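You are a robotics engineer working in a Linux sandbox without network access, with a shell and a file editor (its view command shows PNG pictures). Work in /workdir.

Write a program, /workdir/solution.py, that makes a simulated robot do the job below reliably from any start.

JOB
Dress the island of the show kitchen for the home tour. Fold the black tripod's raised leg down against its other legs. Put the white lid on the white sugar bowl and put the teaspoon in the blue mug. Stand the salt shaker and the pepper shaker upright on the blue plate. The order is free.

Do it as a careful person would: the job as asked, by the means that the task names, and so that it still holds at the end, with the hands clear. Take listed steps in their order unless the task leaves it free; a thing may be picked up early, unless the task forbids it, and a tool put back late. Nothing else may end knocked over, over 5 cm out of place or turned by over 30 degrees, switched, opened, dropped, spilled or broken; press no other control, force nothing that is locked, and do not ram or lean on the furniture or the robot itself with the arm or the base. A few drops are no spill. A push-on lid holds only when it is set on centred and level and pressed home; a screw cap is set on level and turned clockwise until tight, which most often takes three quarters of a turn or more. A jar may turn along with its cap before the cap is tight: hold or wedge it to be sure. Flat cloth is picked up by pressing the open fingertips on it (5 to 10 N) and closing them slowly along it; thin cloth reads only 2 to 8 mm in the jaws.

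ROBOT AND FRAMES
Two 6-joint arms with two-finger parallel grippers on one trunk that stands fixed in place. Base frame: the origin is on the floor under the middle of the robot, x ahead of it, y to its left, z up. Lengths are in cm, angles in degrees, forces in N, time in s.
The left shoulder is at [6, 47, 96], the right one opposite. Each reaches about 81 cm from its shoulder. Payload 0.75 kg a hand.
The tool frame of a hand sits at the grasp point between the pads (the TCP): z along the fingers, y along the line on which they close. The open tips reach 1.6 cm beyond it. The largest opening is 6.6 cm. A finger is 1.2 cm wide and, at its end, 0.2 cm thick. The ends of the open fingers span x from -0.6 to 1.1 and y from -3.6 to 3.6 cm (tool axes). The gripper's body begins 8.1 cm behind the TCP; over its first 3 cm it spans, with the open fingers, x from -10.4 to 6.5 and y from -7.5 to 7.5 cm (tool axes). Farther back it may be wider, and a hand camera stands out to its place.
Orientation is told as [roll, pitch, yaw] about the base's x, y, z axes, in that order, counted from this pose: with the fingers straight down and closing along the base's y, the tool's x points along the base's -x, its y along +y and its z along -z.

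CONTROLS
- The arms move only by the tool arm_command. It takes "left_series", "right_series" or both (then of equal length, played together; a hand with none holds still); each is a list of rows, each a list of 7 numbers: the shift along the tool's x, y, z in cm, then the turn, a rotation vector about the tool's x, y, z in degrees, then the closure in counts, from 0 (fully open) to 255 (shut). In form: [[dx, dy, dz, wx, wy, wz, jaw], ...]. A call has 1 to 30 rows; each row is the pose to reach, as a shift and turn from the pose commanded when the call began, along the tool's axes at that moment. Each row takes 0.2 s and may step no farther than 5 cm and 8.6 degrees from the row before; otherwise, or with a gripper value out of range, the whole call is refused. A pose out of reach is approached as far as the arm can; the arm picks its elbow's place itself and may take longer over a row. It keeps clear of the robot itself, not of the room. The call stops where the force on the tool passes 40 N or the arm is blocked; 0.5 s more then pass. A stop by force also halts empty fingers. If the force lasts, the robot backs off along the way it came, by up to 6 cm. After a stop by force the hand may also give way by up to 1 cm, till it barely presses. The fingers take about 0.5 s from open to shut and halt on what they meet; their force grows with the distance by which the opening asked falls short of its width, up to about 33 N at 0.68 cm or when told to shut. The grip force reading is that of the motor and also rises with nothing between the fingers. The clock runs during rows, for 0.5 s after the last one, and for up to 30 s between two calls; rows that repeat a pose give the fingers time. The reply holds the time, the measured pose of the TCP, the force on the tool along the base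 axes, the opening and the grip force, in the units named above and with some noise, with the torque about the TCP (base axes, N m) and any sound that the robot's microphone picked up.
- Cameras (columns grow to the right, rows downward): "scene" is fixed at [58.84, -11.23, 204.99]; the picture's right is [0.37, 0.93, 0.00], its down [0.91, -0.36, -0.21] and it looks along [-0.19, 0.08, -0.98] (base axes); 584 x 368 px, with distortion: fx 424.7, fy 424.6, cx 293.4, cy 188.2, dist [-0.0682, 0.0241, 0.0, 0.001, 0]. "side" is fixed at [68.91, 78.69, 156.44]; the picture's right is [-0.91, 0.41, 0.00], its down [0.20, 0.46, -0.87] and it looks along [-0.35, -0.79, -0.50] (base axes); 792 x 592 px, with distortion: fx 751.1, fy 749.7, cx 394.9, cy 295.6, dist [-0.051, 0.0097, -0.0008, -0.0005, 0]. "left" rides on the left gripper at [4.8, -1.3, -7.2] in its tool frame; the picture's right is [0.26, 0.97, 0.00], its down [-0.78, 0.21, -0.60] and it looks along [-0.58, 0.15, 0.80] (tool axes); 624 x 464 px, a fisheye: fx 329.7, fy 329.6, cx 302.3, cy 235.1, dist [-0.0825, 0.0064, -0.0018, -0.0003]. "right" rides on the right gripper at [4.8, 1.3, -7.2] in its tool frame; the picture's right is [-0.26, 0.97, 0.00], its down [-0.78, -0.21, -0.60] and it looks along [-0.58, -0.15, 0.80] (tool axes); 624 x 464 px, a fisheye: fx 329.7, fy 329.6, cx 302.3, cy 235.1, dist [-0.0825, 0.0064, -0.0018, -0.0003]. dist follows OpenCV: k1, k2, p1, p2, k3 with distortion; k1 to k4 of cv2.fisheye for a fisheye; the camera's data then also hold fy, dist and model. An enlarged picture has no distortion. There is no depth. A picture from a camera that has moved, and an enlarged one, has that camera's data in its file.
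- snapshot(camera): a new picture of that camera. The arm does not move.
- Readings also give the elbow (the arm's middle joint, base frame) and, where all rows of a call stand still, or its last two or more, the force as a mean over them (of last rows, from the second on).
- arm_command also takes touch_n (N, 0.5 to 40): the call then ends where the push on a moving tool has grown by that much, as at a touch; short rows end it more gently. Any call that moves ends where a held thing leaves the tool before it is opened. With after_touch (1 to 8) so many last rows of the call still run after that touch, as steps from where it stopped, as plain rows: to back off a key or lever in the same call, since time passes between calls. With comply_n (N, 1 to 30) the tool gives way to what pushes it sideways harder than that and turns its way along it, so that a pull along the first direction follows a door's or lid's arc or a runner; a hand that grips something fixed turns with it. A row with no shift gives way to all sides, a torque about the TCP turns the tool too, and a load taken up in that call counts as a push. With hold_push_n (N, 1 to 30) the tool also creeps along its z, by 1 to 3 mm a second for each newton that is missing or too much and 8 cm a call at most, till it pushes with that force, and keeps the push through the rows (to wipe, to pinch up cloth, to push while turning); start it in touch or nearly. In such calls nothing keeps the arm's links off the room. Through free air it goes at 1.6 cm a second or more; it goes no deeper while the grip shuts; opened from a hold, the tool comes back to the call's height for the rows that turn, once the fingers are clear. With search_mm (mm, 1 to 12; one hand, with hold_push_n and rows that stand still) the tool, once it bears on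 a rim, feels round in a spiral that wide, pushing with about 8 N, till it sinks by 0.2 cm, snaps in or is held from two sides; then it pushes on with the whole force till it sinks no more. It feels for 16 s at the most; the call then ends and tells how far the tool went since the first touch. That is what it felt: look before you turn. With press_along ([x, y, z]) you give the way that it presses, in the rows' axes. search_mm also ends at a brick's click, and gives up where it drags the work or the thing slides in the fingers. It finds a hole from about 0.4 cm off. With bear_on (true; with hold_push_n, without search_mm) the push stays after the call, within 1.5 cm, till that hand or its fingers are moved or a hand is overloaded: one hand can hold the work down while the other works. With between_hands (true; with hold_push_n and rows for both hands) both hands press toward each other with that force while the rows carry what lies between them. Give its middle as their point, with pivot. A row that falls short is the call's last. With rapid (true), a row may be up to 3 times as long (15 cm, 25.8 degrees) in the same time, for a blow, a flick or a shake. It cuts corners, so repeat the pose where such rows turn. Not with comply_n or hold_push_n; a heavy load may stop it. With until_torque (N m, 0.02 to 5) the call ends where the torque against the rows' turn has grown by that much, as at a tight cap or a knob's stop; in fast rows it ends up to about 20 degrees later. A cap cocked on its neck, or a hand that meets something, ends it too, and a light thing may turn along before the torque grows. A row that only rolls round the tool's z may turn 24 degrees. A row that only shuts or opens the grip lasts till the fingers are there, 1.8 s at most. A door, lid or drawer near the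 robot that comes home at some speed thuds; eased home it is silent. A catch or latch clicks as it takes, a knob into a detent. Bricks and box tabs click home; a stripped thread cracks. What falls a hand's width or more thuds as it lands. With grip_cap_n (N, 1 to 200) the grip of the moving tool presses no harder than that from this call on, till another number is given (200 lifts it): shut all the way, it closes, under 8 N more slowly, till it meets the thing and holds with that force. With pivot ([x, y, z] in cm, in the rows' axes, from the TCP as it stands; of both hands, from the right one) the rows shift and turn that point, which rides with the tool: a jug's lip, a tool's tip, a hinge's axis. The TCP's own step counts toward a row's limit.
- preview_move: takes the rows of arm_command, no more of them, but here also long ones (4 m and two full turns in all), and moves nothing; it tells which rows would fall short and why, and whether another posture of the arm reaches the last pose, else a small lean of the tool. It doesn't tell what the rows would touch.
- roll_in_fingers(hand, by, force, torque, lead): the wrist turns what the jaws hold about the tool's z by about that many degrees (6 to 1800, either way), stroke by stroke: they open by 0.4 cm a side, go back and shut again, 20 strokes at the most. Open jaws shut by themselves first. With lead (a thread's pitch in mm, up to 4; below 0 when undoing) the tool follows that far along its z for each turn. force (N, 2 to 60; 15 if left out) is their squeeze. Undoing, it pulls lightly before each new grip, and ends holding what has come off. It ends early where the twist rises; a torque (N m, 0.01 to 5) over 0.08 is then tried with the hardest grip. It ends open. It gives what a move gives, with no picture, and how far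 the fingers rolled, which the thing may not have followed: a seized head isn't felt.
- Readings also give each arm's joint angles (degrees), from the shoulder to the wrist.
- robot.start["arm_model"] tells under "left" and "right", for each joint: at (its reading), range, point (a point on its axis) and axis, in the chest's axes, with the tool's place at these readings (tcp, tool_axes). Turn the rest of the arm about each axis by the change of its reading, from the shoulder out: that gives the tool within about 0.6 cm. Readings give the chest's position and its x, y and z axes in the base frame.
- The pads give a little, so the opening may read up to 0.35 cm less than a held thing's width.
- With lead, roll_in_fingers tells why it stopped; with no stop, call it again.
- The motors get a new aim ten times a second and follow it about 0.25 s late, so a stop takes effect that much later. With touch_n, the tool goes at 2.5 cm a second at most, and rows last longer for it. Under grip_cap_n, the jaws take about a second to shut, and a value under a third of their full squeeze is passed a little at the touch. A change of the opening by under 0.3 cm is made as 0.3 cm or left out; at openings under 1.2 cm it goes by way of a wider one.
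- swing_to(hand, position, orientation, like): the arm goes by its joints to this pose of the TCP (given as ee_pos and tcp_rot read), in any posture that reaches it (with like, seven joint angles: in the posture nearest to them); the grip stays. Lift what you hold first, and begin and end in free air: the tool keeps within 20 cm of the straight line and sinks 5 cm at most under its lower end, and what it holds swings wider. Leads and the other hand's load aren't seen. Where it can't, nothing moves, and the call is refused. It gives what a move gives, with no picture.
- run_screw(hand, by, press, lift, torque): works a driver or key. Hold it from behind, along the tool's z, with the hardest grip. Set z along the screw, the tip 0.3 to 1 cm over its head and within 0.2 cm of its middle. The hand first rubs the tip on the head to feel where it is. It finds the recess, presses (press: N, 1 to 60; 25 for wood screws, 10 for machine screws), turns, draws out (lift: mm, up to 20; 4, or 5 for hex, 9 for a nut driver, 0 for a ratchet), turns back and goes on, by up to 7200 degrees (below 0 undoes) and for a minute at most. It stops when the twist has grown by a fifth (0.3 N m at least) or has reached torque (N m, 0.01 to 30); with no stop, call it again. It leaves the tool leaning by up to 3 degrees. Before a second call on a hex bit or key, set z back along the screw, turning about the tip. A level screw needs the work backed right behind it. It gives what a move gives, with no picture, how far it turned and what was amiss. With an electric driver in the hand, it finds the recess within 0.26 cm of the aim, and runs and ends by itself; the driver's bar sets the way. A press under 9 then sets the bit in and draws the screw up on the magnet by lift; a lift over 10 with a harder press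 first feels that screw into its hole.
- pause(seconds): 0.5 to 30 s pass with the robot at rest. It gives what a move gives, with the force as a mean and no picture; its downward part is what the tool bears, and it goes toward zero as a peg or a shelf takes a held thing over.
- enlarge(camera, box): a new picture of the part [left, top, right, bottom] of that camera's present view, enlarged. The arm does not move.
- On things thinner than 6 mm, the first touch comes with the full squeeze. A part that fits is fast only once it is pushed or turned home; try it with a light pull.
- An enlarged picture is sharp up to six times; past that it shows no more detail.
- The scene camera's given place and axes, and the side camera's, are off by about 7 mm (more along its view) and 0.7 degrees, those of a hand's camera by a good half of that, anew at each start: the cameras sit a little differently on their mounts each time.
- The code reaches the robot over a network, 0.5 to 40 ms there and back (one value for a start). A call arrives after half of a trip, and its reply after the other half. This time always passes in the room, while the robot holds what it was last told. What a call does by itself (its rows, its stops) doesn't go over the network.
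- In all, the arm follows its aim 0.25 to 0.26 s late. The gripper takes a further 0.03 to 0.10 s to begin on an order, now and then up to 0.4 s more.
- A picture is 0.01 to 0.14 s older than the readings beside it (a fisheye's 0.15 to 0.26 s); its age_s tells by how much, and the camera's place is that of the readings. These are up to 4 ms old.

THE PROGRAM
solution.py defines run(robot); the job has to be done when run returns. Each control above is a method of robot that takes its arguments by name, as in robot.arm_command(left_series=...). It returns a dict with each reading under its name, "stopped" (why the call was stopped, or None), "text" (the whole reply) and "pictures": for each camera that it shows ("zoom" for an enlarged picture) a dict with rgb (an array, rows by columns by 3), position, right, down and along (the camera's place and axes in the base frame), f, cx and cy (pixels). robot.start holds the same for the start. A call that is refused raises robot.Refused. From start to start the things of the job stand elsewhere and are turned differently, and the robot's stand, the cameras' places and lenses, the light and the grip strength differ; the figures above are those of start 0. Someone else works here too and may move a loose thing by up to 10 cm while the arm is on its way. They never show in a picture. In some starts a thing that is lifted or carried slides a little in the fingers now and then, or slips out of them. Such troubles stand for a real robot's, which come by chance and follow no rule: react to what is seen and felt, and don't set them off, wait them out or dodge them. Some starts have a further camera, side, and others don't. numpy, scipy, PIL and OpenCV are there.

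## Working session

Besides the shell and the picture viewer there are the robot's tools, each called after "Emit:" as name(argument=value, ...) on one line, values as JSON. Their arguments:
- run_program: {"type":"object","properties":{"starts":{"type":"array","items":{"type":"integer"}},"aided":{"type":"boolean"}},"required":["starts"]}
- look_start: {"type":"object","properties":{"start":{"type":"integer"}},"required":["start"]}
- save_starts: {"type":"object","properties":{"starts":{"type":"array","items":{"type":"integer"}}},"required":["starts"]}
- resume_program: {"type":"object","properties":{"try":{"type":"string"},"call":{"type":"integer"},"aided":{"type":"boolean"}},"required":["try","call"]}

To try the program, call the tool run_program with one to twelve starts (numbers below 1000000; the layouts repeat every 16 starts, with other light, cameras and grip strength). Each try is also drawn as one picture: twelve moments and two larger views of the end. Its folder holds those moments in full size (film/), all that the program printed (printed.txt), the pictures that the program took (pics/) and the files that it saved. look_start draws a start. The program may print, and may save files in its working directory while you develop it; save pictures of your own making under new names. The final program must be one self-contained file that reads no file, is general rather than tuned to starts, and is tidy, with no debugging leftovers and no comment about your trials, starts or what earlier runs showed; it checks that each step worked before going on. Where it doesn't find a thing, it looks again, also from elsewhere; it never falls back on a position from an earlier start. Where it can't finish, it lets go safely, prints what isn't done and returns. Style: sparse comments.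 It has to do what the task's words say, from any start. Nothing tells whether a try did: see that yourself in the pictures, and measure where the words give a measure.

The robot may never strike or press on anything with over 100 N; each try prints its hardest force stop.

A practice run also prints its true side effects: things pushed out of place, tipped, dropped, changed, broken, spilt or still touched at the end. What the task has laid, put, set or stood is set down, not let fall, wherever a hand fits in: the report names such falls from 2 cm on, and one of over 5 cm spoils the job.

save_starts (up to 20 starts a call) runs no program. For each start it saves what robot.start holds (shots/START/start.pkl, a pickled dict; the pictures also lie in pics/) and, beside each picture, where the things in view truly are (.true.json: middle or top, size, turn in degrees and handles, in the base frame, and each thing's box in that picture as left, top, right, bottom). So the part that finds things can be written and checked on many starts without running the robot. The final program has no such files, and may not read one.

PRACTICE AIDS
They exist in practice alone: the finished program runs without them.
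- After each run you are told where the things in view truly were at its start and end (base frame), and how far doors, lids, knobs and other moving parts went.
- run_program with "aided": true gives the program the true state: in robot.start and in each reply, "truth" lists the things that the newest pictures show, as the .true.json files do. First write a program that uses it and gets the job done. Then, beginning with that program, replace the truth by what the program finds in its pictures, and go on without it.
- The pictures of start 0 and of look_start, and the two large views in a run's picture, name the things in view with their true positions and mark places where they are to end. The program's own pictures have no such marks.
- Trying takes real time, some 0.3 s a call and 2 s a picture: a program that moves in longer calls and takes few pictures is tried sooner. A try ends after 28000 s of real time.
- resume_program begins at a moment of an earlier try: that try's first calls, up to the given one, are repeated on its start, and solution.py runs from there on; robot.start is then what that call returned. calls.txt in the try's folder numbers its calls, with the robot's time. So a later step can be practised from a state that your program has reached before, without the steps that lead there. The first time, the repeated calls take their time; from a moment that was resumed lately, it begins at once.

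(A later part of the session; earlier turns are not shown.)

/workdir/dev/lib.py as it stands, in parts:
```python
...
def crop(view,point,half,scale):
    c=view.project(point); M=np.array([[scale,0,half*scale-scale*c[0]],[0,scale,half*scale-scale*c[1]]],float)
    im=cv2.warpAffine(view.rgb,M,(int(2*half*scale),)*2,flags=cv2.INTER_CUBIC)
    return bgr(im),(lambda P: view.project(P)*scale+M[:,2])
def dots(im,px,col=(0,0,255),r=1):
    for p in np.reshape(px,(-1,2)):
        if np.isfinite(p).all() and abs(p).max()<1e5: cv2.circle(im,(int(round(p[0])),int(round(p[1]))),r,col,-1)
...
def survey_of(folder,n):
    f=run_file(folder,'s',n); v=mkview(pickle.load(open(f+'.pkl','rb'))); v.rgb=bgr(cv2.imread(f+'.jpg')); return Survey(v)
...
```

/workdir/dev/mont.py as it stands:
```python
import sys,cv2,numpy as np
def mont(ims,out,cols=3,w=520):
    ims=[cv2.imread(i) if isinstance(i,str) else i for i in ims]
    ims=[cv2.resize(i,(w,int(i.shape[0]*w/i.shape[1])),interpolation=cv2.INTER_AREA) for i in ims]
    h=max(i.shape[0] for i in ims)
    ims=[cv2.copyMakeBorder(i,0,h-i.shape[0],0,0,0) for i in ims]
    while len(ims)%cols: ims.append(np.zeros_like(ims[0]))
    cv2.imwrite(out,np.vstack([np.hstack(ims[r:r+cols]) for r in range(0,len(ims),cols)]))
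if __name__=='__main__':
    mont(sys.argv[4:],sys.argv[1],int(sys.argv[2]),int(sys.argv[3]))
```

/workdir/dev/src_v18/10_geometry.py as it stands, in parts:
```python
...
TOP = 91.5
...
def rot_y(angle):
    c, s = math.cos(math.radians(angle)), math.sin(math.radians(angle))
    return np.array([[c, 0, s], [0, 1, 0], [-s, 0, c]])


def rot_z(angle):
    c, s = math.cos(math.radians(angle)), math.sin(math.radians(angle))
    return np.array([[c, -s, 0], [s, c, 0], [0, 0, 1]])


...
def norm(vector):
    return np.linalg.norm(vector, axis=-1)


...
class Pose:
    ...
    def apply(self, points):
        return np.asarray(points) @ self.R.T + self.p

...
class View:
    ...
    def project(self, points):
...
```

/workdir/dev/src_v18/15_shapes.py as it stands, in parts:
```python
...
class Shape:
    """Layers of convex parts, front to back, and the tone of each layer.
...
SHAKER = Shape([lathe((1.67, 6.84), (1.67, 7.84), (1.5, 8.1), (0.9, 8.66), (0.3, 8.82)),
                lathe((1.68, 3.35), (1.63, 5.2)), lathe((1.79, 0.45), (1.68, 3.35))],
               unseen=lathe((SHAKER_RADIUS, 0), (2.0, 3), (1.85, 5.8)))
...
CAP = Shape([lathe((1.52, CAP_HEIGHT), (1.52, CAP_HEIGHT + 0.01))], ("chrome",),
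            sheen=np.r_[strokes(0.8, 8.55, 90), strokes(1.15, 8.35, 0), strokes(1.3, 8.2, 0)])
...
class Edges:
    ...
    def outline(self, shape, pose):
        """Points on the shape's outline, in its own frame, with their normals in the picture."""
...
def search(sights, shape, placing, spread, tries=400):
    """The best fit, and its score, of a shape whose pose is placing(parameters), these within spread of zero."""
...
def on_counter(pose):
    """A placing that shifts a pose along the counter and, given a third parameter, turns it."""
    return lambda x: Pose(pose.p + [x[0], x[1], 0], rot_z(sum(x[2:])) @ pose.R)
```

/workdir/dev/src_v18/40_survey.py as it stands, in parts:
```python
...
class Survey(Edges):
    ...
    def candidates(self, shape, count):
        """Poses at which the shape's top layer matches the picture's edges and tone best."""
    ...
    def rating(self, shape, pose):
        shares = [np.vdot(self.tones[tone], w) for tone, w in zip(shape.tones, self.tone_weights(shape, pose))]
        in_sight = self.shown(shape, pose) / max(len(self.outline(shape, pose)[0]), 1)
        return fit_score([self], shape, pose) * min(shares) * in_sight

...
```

```bash
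cd /workdir; cut -c1-230 runs/020_start59/log.txt | tail -50
```

```text
1903/ 623    follow l 32 at [38.41 24.21 98.84] err [-0.07 -0.25 -0.02] q [ -57   21   91   47   96 -123] F [ 0 -1  6] gap 6.6
1916/ 623   confirm shaker #88,89 [0.55 0.61] shift [0.05 0.06] 0.0
1917/ 627    follow l 6 at [40.06 27.14 96.67] err [ 0.07  0.09 -0.07] q [ -53   20   97   49   90 -124] F [  8 -12  -2] gap 6.6
1925/ 627   confirm shaker #90 [0.63] shift [0.   0.01] 0.0
1926/ 630    follow l 5 at [40.51 27.93 96.1 ] err [-0.05 -0.11  0.18] q [ -52   20   98   49   89 -124] F [-1 -3  6] gap 6.6
1927/ 631    follow l 1 at [40.61 28.05 95.8 ] err [ 0.05  0.02 -0.12] q [ -52   20   99   50   88 -125] F [ 1 -4  5] gap 6.6
1928/ 632    follow l 1 at [40.51 28.   95.86] err [-0.05 -0.03 -0.06] q [ -51   20   99   49   88 -125] F [ 3 -3 -6] gap 6.6
1934/ 632   confirm shaker #91 [0.7] shift [0.01 0.09] 0.0
1936/ 634    jaw 4.5 -> 4.51 0.1
1937/ 636    jaw 0 -> 3.76 32.8
1939/ 638    follow l 5 at [40.46 28.04 97.74] err [-0.02  0.06 -0.18] q [ -51   19   97   49   91 -122] F [  1  -1 -10] gap 3.74
1959/ 638   held shaker #92,93 [0.52 0.  ] -> [0.7 0. ] moved [-0.02 -0.04 -0.06] turn 0.0 at [40.54 28.19 93.06] axis [0. 0. 1.] gap 3.74
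1959/ 638 DELIVER [58.01 19.44 92.1 ] 0.3 18
1966/ 645 TROUBLE in command the left arm stopped: stopped in row 15 (left hand): the held thing left the tool; the commanded pose is now the measured one
1969/ 647    follow l 8 at [ 50.76  18.75 104.53] err [0.02 0.12 0.33] q [-50  29  67  55  84 -93] F [ 2 -1 -8] gap 0.0
1976/ 656    follow l 34 at [ 23.23  63.98 118.18] err [ 0.23 -0.02  0.18] q [ 44 -18  85   2 113  -1] F [10  7  8] gap 0.0
2156/ 656 SURVEY #94 {'tripod': [45.05, 4.78], 'opening': 5, 'folded': True, 'lid': None, 'bowl': [63.17, -11.13], 'covered': np.True_, 'mug': [51.79, -29.01], 'filled': np.True_, 'spoon': None, 'plate': [60.53, 20.89], 'shakers':
2359/ 656 SURVEY #95 {'tripod': [45.05, 4.76], 'opening': 5, 'folded': True, 'lid': None, 'bowl': [63.17, -11.12], 'covered': np.True_, 'mug': [51.7, -29.0], 'filled': np.True_, 'spoon': None, 'plate': [60.53, 20.89], 'shakers': [
2385/ 731    follow l 31 at [ 38.07  25.1  127.98] err [ 0.07  0.1  -0.02] q [ -35   -5   58    1   92 -150] F [ -7   7 -10] gap 0.0
2445/ 731 SURVEY #96 {'tripod': None, 'opening': None, 'folded': False, 'lid': None, 'bowl': None, 'covered': False, 'mug': None, 'filled': False, 'spoon': None, 'plate': [60.55, 20.84], 'shakers': []}
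2471/ 764    follow l 17 at [ 46.    44.99 123.85] err [ 0.   -0.01 -0.15] q [  -3   -8   70    1   82 -150] F [14 -2 13] gap 0.0
2516/ 764 SURVEY #97 {'tripod': None, 'opening': None, 'folded': False, 'lid': None, 'bowl': None, 'covered': False, 'mug': None, 'filled': False, 'spoon': None, 'plate': [60.49, 20.81], 'shakers': []}
2539/ 797    follow l 13 at [ 53.94  35.12 120.16] err [-0.06  0.12  0.16] q [ -14    8   59    1   77 -150] F [-15   5 -10] gap 0.0
2567/ 797 SURVEY #98 {'tripod': None, 'opening': None, 'folded': False, 'lid': None, 'bowl': None, 'covered': False, 'mug': None, 'filled': False, 'spoon': None, 'plate': [60.48, 20.79], 'shakers': []}
2588/ 828    follow l 19 at [ 30.03  35.07 121.87] err [ 0.03  0.07 -0.13] q [ -27  -33   95    1   83 -150] F [ 8 -4 11] gap 0.0
2616/ 828 SURVEY #99 {'tripod': None, 'opening': None, 'folded': False, 'lid': None, 'bowl': None, 'covered': False, 'mug': None, 'filled': False, 'spoon': None, 'plate': None, 'shakers': []}
2635/ 859    follow l 17 at [ 29.99  14.9  124.  ] err [-0.01 -0.1  -0.  ] q [ -54   -8   70    1   82 -150] F [ -5  10 -12] gap 0.0
2664/ 859 SURVEY #100 {'tripod': [45.08, 4.82], 'opening': 3, 'folded': True, 'lid': None, 'bowl': None, 'covered': False, 'mug': None, 'filled': False, 'spoon': None, 'plate': [60.67, 20.86], 'shakers': []}
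2685/ 889    follow l 13 at [ 37.82   4.97 124.07] err [-0.18 -0.03  0.07] q [ -53    8   59    1   64 -150] F [-10  13 -11] gap 0.0
2717/ 889 SURVEY #101 {'tripod': None, 'opening': None, 'folded': False, 'lid': None, 'bowl': [63.07, -11.09], 'covered': np.True_, 'mug': [51.8, -29.19], 'filled': True, 'spoon': None, 'plate': None, 'shakers': []}
2740/ 924    follow l 19 at [ 55.21  20.01 114.96] err [ 0.21  0.01 -0.04] q [ -29   10   74    1   46 -149] F [-5  3  0] gap 0.0
2772/ 924 SURVEY #102 {'tripod': [45.09, 4.73], 'opening': 1, 'folded': True, 'lid': None, 'bowl': [63.1, -11.15], 'covered': np.True_, 'mug': None, 'filled': False, 'spoon': None, 'plate': None, 'shakers': []}
2797/ 963    follow l 34 at [ 23.06  63.96 117.98] err [ 0.06 -0.04 -0.02] q [ 44 -18  86   1 113   0] F [9 6 7] gap 0.0
2804/ 970    follow r 31 at [ 37.97 -25.12 128.18] err [-0.03 -0.12  0.18] q [ 35  -6  59  -1  92 149] F [-10  -8 -16] gap 2.35
2829/ 970 SURVEY #103 {'tripod': None, 'opening': None, 'folded': False, 'lid': None, 'bowl': [63.13, -11.17], 'covered': np.True_, 'mug': None, 'filled': False, 'spoon': None, 'plate': None, 'shakers': []}
2849/ 999    follow r 17 at [ 45.97 -45.1  124.27] err [-0.03 -0.1   0.27] q [  3  -8  70  -1  83 149] F [14  2 16] gap 2.35
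2880/ 999 SURVEY #104 {'tripod': None, 'opening': None, 'folded': False, 'lid': None, 'bowl': [62.95, -11.25], 'covered': np.True_, 'mug': [51.67, -29.04], 'filled': True, 'spoon': None, 'plate': None, 'shakers': []}
2908/1032    follow r 13 at [ 54.17 -34.85 120.01] err [0.17 0.15 0.01] q [ 15   9  58  -1  78 149] F [-18  -5 -16] gap 2.35
2939/1032 SURVEY #105 {'tripod': None, 'opening': None, 'folded': False, 'lid': None, 'bowl': [63.11, -11.13], 'covered': np.True_, 'mug': None, 'filled': False, 'spoon': None, 'plate': None, 'shakers': []}
2962/1066    follow r 19 at [ 29.99 -35.01 122.04] err [-0.01 -0.01  0.05] q [ 27 -33  95  -1  83 149] F [ 9  2 10] gap 2.35
3001/1066 SURVEY #106 {'tripod': None, 'opening': None, 'folded': False, 'lid': None, 'bowl': None, 'covered': False, 'mug': [51.74, -28.97], 'filled': True, 'spoon': None, 'plate': None, 'shakers': []}
3026/1100    follow r 17 at [ 29.82 -15.06 124.  ] err [-0.18 -0.06  0.  ] q [ 54  -8  70  -2  83 149] F [ -7 -12 -13] gap 2.35
3065/1100 SURVEY #107 {'tripod': None, 'opening': None, 'folded': False, 'lid': None, 'bowl': [63.12, -11.13], 'covered': np.True_, 'mug': None, 'filled': False, 'spoon': None, 'plate': None, 'shakers': []}
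3089/1134    follow r 13 at [ 37.65  -4.74 123.92] err [-0.35  0.26 -0.08] q [ 53   8  59   0  64 149] F [-11 -14 -14] gap 2.35
3137/1134 SURVEY #108 {'tripod': [45.11, 4.76], 'opening': 52, 'folded': False, 'lid': None, 'bowl': None, 'covered': False, 'mug': None, 'filled': False, 'spoon': None, 'plate': [60.56, 20.92], 'shakers': []}
3159/1168    follow r 19 at [ 55.08 -19.9  115.18] err [0.08 0.1  0.18] q [ 29  10  74  -1  47 149] F [1 2 8] gap 2.35
3220/1168 SURVEY #109 {'tripod': None, 'opening': None, 'folded': False, 'lid': None, 'bowl': [63.15, -11.12], 'covered': np.True_, 'mug': None, 'filled': False, 'spoon': None, 'plate': [60.6, 20.99], 'shakers': []}
3249/1207    follow r 34 at [ 23.13 -64.   117.64] err [ 0.13 -0.   -0.36] q [-44 -18  86  -1 113   0] F [ 9 -7  9] gap 2.35
3249/1207 HAND SEARCH False
3249/1207 END 15:36:11 16:30:20
```

```bash
cd /workdir; grep -H "left the tool\|force on the tool\|slipped" runs/01[2-9]*/printed.txt runs/02*/printed.txt | cut -c1-170; ls -d runs/01[2-9]* runs/02* | wc -l; grep -n "" runs/020_start61/calls.txt | sed -n 150,185p | cut -c1-250
```

```text
runs/012_start5/printed.txt:the right arm stopped: stopped in row 4 (right hand): the force on the tool passed its limit at 40 N (the readings are from after the stop); t
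runs/014_start20/printed.txt:Trying to put the teaspoon in the mug: the right arm stopped: stopped in row 14 (right hand): the held thing left the tool; the commanded pos
runs/014_start23/printed.txt:Trying to put the lid on the bowl: the right arm stopped: stopped in row 8 (right hand): the force on the tool passed its limit at 40 N (the 
runs/014_start23/printed.txt:Going on although the right arm stopped: stopped in row 12 (right hand): the force on the tool passed its limit at 40 N (the readings are fro
runs/014_start23/printed.txt:Going on although the right arm stopped: stopped in row 12 (right hand): the force on the tool passed its limit at 40 N (the readings are fro
runs/014_start23/printed.txt:Going on although the right arm stopped: stopped in row 3 (right hand): the force on the tool passed its limit at 40 N (the readings are from
runs/014_start28/printed.txt:Trying to put the teaspoon in the mug: the right arm stopped: stopped in row 9 (right hand): the held thing left the tool; the commanded pose
runs/017_start34/printed.txt:Trying to put the lid on the bowl: the right arm stopped: stopped in row 5 (right hand): the held thing left the tool; the commanded pose is 
runs/017_start40/printed.txt:Trying to put the teaspoon in the mug: the right arm stopped: stopped in row 6 (right hand): the held thing left the tool; the commanded pose
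runs/018_start47/printed.txt:Trying to put the teaspoon in the mug: the right arm stopped: stopped in row 17 (right hand): the held thing left the tool; the commanded pos
runs/020_start55/printed.txt:Trying to put the teaspoon in the mug: the right arm stopped: stopped in row 25 (right hand): the held thing left the tool; the commanded pos
runs/020_start59/printed.txt:Trying to stand the second shaker on the plate: the left arm stopped: stopped in row 15 (left hand): the held thing left the tool; the comman
runs/020_start61/printed.txt:Trying to put the teaspoon in the mug: the right arm stopped: stopped in row 1 (right hand): the force on the tool passed its limit at 40 N (
63
150:150 409.5 s arm_command
151:151 411.4 s arm_command
152:152 416.8 s arm_command
153:153 417.6 s swing_to
154:154 417.6 s snapshot
155:155 418.6 s enlarge
156:156 419.2 s enlarge
157:157 419.8 s enlarge
158:158 420.1 s enlarge
159:159 420.7 s enlarge
160:160 421.2 s enlarge
161:161 421.8 s enlarge
162:162 422.4 s enlarge
163:163 423.0 s enlarge
164:164 450.4 s snapshot
165:165 451.6 s enlarge
166:166 452.2 s enlarge
167:167 452.6 s enlarge
168:168 453.1 s enlarge
169:169 453.6 s enlarge
170:170 454.2 s enlarge
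171:171 454.7 s enlarge
172:172 455.2 s enlarge
173:173 455.7 s enlarge
174:174 482.7 s arm_command
175:175 486.6 s arm_command
176:176 486.7 s snapshot
177:177 513.4 s arm_command
178:178 513.4 s snapshot
179:179 544.9 s arm_command
180:180 544.9 s snapshot
181:181 579.6 s arm_command
182:182 579.6 s snapshot
183:183 613.9 s arm_command
184:184 613.9 s snapshot
185:185 642.9 s arm_command
```

```bash
cd /workdir/dev; python -c "
from lib import *
a=cv2.imread('/workdir/runs/020_start59/s094.jpg'); print(a.shape)
b=a[120:620,700:1300]
cv2.imwrite('/tmp/a.png',cv2.resize(b,None,fx=2,fy=2,interpolation=cv2.INTER_CUBIC))"
```

```text
(800, 1560, 3)
```

View /tmp/a.png

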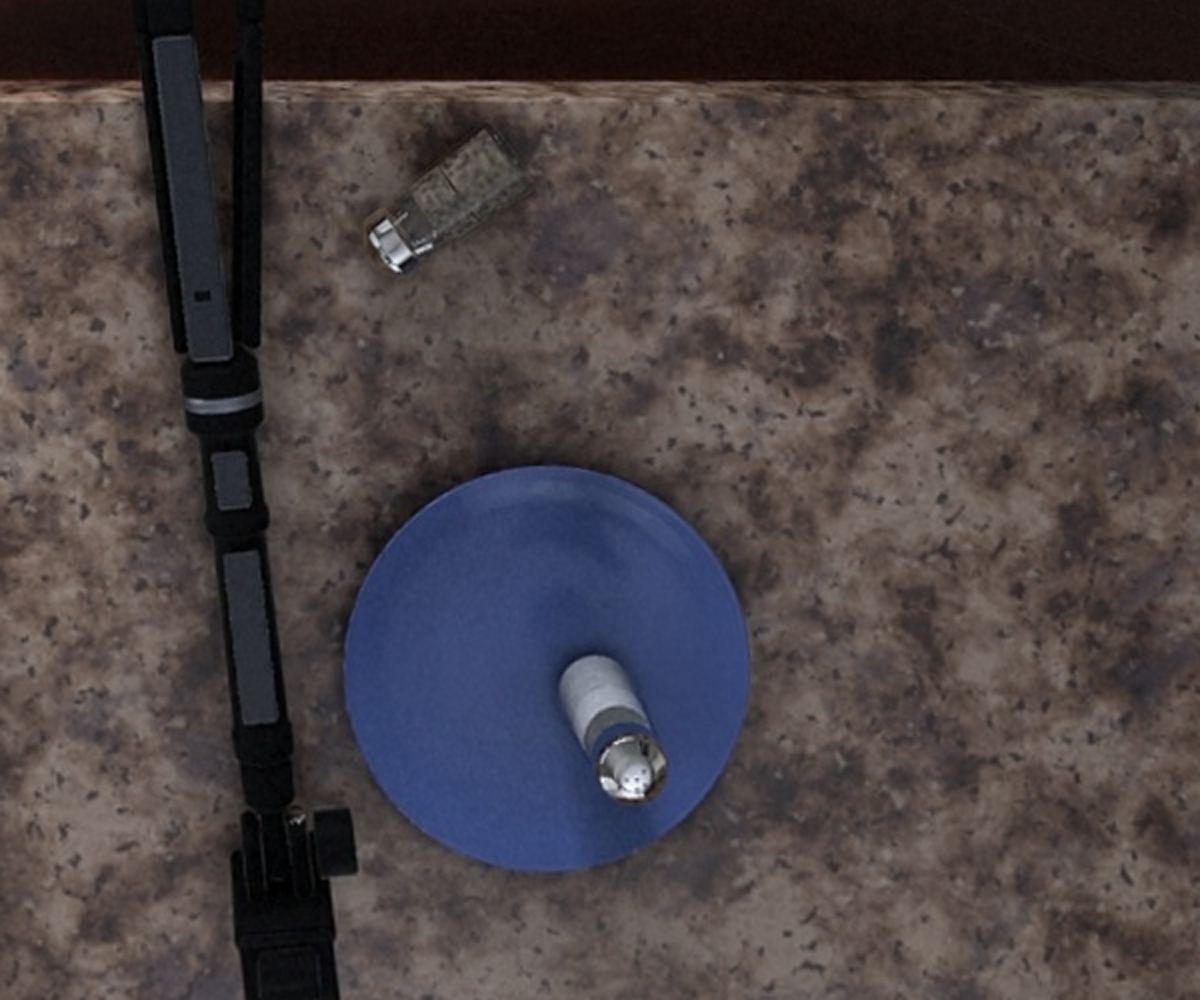

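```bash
cd /workdir; cat > dev/t_sp.py <<'E'
import glob,re
import numpy as np
for f in sorted(glob.glob('/workdir/runs/01[4-8]*/log.txt')+glob.glob('/workdir/runs/02*/log.txt')):
    L=open(f).read().split('\n')
    for i,l in enumerate(L):
        if re.search(r'jaw 1.4 -> ',l) and ('jaw 0 ' in L[i+1] or 'TROUBLE' in L[i+1]):
            fo=[x for x in L[max(i-7,0):i] if 'follow' in x]
            k=max(j for j,x in enumerate(fo) if not re.search(r'follow \w 1 ',x)) 
            fo=fo[k:]
            ez=[float(re.search(r'err \[(.*?)\]',x)[1].split()[2]) for x in fo]
            F=np.array(re.search(r'F \[(.*?)\]',fo[-1])[1].split(),float)
            q=re.search(r'q \[(.*?)\]',fo[-1])[1].split()
            print(f.split('/')[-2][-11:],'ez',ez,'F',F.astype(int),round(np.linalg.norm(F)),'el',q[2],'wp',q[4],l.split('->')[1],'|',L[i+1].split('->')[-1][:22])
E
python dev/t_sp.py
```

```text
014_start17 ez [0.05] F [0 2 6] 6 el 93 wp 78  1.38 0.1 |  0.68 29.8
014_start18 ez [-0.07] F [-10  -8   1] 13 el 112 wp 28  1.4 0.0 |  0.7 25.1
014_start18 ez [-0.05] F [-10  -7   0] 12 el 109 wp 43  1.4 0.1 |  0.7 25.1
014_start19 ez [-0.01] F [3 4 6] 8 el 80 wp 74  1.43 0.0 |  0.7 25.9
014_start20 ez [0.03] F [1 3 5] 6 el 89 wp 89  1.38 0.3 |  0.7 33.2
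014_start20 ez [0.16, -0.03] F [ 0 -1  7] 7 el 75 wp 94  1.52 2.9 |  0.68 33.4
014_start21 ez [-0.08] F [12  8 -2] 15 el 118 wp 83  1.44 0.1 |  0.68 27.9
014_start22 ez [-0.02] F [ 8 15 -1] 17 el 103 wp 78  1.43 0.0 |  0.7 33.8
014_start23 ez [-0.07, -0.09, 0.1] F [-10 -14  -6] 18 el 48 wp 87  1.43 0.0 |  0.7 32.7
014_start25 ez [-0.04] F [-2  0  6] 6 el 137 wp 37  1.44 0.0 |  0.72 28.1
014_start25 ez [0.05] F [12  3  1] 12 el 140 wp 37  1.41 0.1 |  0.0 21.8
014_start25 ez [-0.1, 0.04, 0.02] F [10  6  1] 12 el 148 wp 26  1.41 0.1 |  0.0 21.4
014_start25 ez [-0.05] F [-3  0  8] 9 el 147 wp 28  1.41 0.1 |  0.68 27.9
014_start26 ez [-0.04] F [2 2 6] 7 el 102 wp 67  1.44 2.0 |  0.7 24.6
014_start26 ez [0.04] F [16 -3 -3] 17 el 85 wp 100  1.36 0.0 |  0.7 24.9
014_start27 ez [-0.11, -0.06] F [-2  0 -5] 5 el 105 wp 48  1.44 0.1 |  0.7 32.7
014_start28 ez [-0.05] F [-8 -8  1] 11 el 126 wp 28  1.4 0.1 |  0.69 32.9
014_start29 ez [0.0] F [-4  0 11] 12 el 150 wp 25  1.41 1.3 |  0.7 32.8
016_start1 ez [0.13, 0.0] F [1 0 6] 6 el 94 wp 85  1.43 2.3 |  0.68 32.7
016_start1 ez [0.05] F [-18  -3   0] 18 el 72 wp 89  1.43 0.2 |  0.71 33.1
016_start14 ez [0.02, 0.01] F [15  0 -1] 15 el 121 wp 78  1.37 0.1 |  0.7 25.4
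016_start14 ez [0.02, 0.02] F [-12  -4   5] 14 el 119 wp 76  1.43 0.4 |  0.7 25.1
016_start4 ez [0.04] F [1 3 8] 9 el 91 wp 82  1.5 3.6 |  0.68 32.8
016_start4 ez [0.03] F [ 0 -3  8] 9 el 112 wp 60  1.43 0.8 |  0.7 33.4
016_start6 ez [0.11, -0.03] F [-4 -6  5] 9 el 103 wp 79  1.52 3.3 |  0.7 32.2
016_start6 ez [0.06] F [-9  2  1] 9 el 119 wp 78  1.41 0.2 |  0.67 33.2
017_start30 ez [0.07] F [ 3 -2  7] 8 el 120 wp 78  1.43 2.0 |  0.7 33.2
017_start31 ez [0.11] F [-10  -9   1] 13 el 122 wp 35  1.36 0.1 |  0.66 32.7
017_start32 ez [-0.02] F [ 1  6 10] 12 el 116 wp 68  1.51 2.5 |  0.7 23.1
017_start33 ez [-0.04] F [ 3 10  9] 14 el 94 wp 85  1.52 3.2 |  0.7 33.6
017_start34 ez [0.07, 0.07] F [-12  -8   2] 15 el 112 wp 27  1.38 0.1 |  0.69 33.2
017_start35 ez [-0.01] F [5 6 7] 10 el 60 wp 83  1.4 0.0 |  0.66 31.7
017_start36 ez [0.22, 0.05] F [0 3 6] 7 el 89 wp 88  1.54 2.4 |  0.73 24.4
017_start37 ez [0.03] F [2 2 6] 7 el 115 wp 84  1.5 2.1 |  0.72 22.7
017_start38 ez [0.03] F [0 3 5] 6 el 103 wp 78  1.38 0.0 |  0.7 33.1
017_start39 ez [0.02, 0.04] F [17 20  8] 27 el 48 wp 87  1.41 0.1 |  0.7 33.1
017_start40 ez [0.02] F [-12  -6   2] 14 el 118 wp 54  1.39 0.4 |  0.7 33.1
017_start40 ez [0.05] F [15 12 -2] 19 el 84 wp 106  1.36 0.1 |  0.7 33.0
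017_start41 ez [0.03, 0.02] F [-16  -7   7] 19 el 145 wp 23  1.42 0.3 |  0.69 28.7
018_start42 ez [0.01] F [1 3 8] 9 el 103 wp 67  1.48 1.5 |  0.67 32.9
018_start42 ez [0.08] F [ 2 -2  6] 7 el 105 wp 79  1.52 3.7 |  0.67 32.7
018_start43 ez [0.02] F [-12  -9   2] 15 el 100 wp 42  1.38 0.0 |  0.7 20.8
018_start44 ez [0.09] F [-6 -9  1] 11 el 126 wp 27  1.34 0.0 |  0.71 21.7
018_start45 ez [0.17, 0.09] F [10  3  0] 10 el 150 wp 25  1.34 0.1 |  0.71 25.8
018_start46 ez [0.03] F [ 4 -3  9] 10 el 121 wp 78  1.51 3.0 |  0.7 33.4
018_start47 ez [0.09, 0.06] F [ 0  6 12] 13 el 122 wp 36  1.52 2.3 |  0.68 27.4
018_start47 ez [0.09, 0.08, 0.07, 0.07] F [-6  2 14] 15 el 135 wp 37  1.56 4.5 |  0.72 28.8
018_start48 ez [0.04, 0.04] F [ 8  8 -3] 12 el 115 wp 68  1.37 0.0 |  0.7 26.1
018_start49 ez [0.15, 0.02, 0.03, 0.03] F [-5 -2  8] 10 el 86 wp 83  1.5 1.5 |  0.66 20.9
018_start50 ez [0.05] F [-11  -8   1] 14 el 113 wp 27  1.36 0.0 |  0.71 27.6
018_start51 ez [0.07, 0.04] F [ -8 -13  -2] 15 el 81 wp 74  1.46 0.1 |  0.7 25.9
018_start52 ez [0.05] F [13 13 -1] 18 el 89 wp 89  1.36 0.0 |  0.7 32.4
018_start53 ez [-0.04] F [3 2 8] 9 el 116 wp 83  1.42 2.6 |  0.69 33.3
020_start54 ez [0.12, 0.11, -0.02] F [ -7 -11   1] 13 el 103 wp 79  1.45 0.3 |  0.72 26.2
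020_start55 ez [0.13, 0.07, 0.18, 0.03] F [-13 -16   0] 21 el 47 wp 87  1.44 0.7 |  0.7 32.9
020_start55 ez [0.07] F [17 22  9] 29 el 52 wp 85  1.42 0.1 |  0.65 32.8
020_start56 ez [0.06, 0.03, 0.02, 0.04] F [12  1  0] 12 el 118 wp 53  1.43 0.1 |  0.68 32.4
020_start56 ez [0.0, 0.04, 0.05] F [13 11  0] 17 el 103 wp 84  1.4 0.1 |  0.68 33.5
020_start57 ez [-0.05, 0.1, 0.07, -0.03] F [-2  2  4] 5 el 145 wp 24  1.48 1.7 |  0.7 32.7
020_start58 ez [-0.02] F [2 2 8] 8 el 102 wp 67  1.5 1.9 |  0.69 32.9
020_start58 ez [-0.01] F [ 3 -2  8] 9 el 104 wp 80  1.44 1.6 |  0.7 33.3
020_start59 ez [0.02, 0.02] F [-10 -11   3] 15 el 106 wp 48  1.39 0.2 |  0.7 32.5
020_start60 ez [0.09] F [-8 -9  0] 12 el 126 wp 27  1.4 0.0 |  0.68 32.9
020_start61 ez [0.14, 0.14, 0.14, 0.14] F [-13  -9  19] 25 el 150 wp 25  1.5 2.9 | 1186/ 407 TROUBLE in c
020_start62 ez [0.03, -0.03, -0.03, -0.04] F [-9 -3  3] 10 el 121 wp 77  1.41 1.1 |  0.7 27.4
020_start63 ez [0.08, 0.08] F [-15  -9   7] 19 el 122 wp 36  1.46 1.3 |  0.68 32.9
020_start64 ez [0.03] F [0 3 6] 7 el 116 wp 68  1.49 2.7 |  0.69 33.2
020_start65 ez [0.16, 0.03] F [0 2 5] 5 el 95 wp 84  1.48 2.7 |  0.69 33.0
```

```bash
cd /workdir/dev; cat t_sab.py | head -60; python - <<'E'
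from lib import *
S=survey_of('020_start59',94)
LY=Pose(np.array([-4.4,0,2.1]),rot_y(92.6))
T=Shape([[LY.apply(p) for p in l] for l in SHAKER.layers],("chrome",),round=False,unseen=[LY.apply(p) for p in SHAKER.unseen])
G=Shape([T.layers[0],T.unseen],round=False)
p0=Pose(np.array([37.7,15.8,TOP]),rot_z(-55))
ims=[]
for sh in (T,G):
    x,s=search([S],sh,on_counter(p0),[0.8,0.8,10]); p=on_counter(p0)(x); print(x,s,S.rating(replace(sh,tones=('chrome',)),p))
    im,pr=crop(S.view,p0.p,60,5); im=(255*(im/255.)**.7).astype(np.uint8)
    if sh is T: ims.append(im.copy())
    dots(im,pr(p.apply(S.outline(sh,p)[0])),r=1); ims.append(im)
c=S.view.project(p0.p).astype(int)
for t in ('chrome','steel','grey'):
    a=S.tones[t][c[1]-60:c[1]+60,c[0]-60:c[0]+60]
    ims.append(cv2.cvtColor(cv2.resize((255*a).astype(np.uint8),(600,600)),cv2.COLOR_GRAY2BGR))
cv2.imwrite('/tmp/a.png',np.vstack([np.hstack(ims[:3]),np.hstack(ims[3:])]))
print([ (c.p[:2]) for c in S.candidates(CAP,8)])
E
```

```text
# ---- deliberate faults (development only)
_SAB = collections.Counter()
_on_bowl, _in_mug = on_bowl, in_mug
def on_bowl(arms, things):
    g = _on_bowl(arms, things); _SAB["lid"] += 1
    if _SAB["lid"] == 1:
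        _log("SABOTAGE lid"); g.places = [(p.shifted([0.3, 0.6, 0.6]), c) for p, c in g.places]
    return g
def in_mug(arms, things):
    _SAB["spoon"] += 1
    if _SAB["spoon"] > 1: return _in_mug(arms, things)
    _log("SABOTAGE spoon"); places = []; obs = things.obstacles(things.spoon)
    for pose, cost in free_places(SPOON_CARGO, things.spoon, things):
        flipped = pose @ Pose(np.zeros(3), rot_x(180))
        tip = flipped.apply([7, 0, 0]); R = flipped.R @ rot_y(-55)
        if obs.clearance(pose.apply(SPOON.points), floor=False) > 2.5:
            places.append((Pose(np.r_[tip[:2], TOP + 0.2] - R @ [7, 0, 0.97], R), cost))
    return Goal(places, hover=2.0)
_overview = Job.overview
def _ov(job):
    t = _overview(job)
    if t.filled and _SAB["hide"] < 2 and t.loose_shakers():
        _SAB["hide"] += 1; s = t.loose_shakers()[0]; t.shakers = [x for x in t.shakers if x is not s]; _log("SABOTAGE hide shaker", s.p)
    if t.covered and _SAB["hides"] < 2 and _SAB["spoon"] == 1:
        _SAB["hides"] += 1; _log("SABOTAGE hide spoon", t.spoon and t.spoon.p); t.spoon = None
    return t
Job.overview = _ov
[ 0.17 -0.03  1.4 ] 0.4336489289458829 0.18262095749378204
[0.01 0.53 2.12] 0.3548120998785833 0.21092599630355835
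[array([62.23, 23.61]), array([ 50.23, -34.16]), array([37.86, 12.9 ]), array([58.72, 21.95]), array([ 70.72, -65.91]), array([60.2 , 22.32]), array([ 87.88, -59.26]), array([ 62.23, -51.51])]
```

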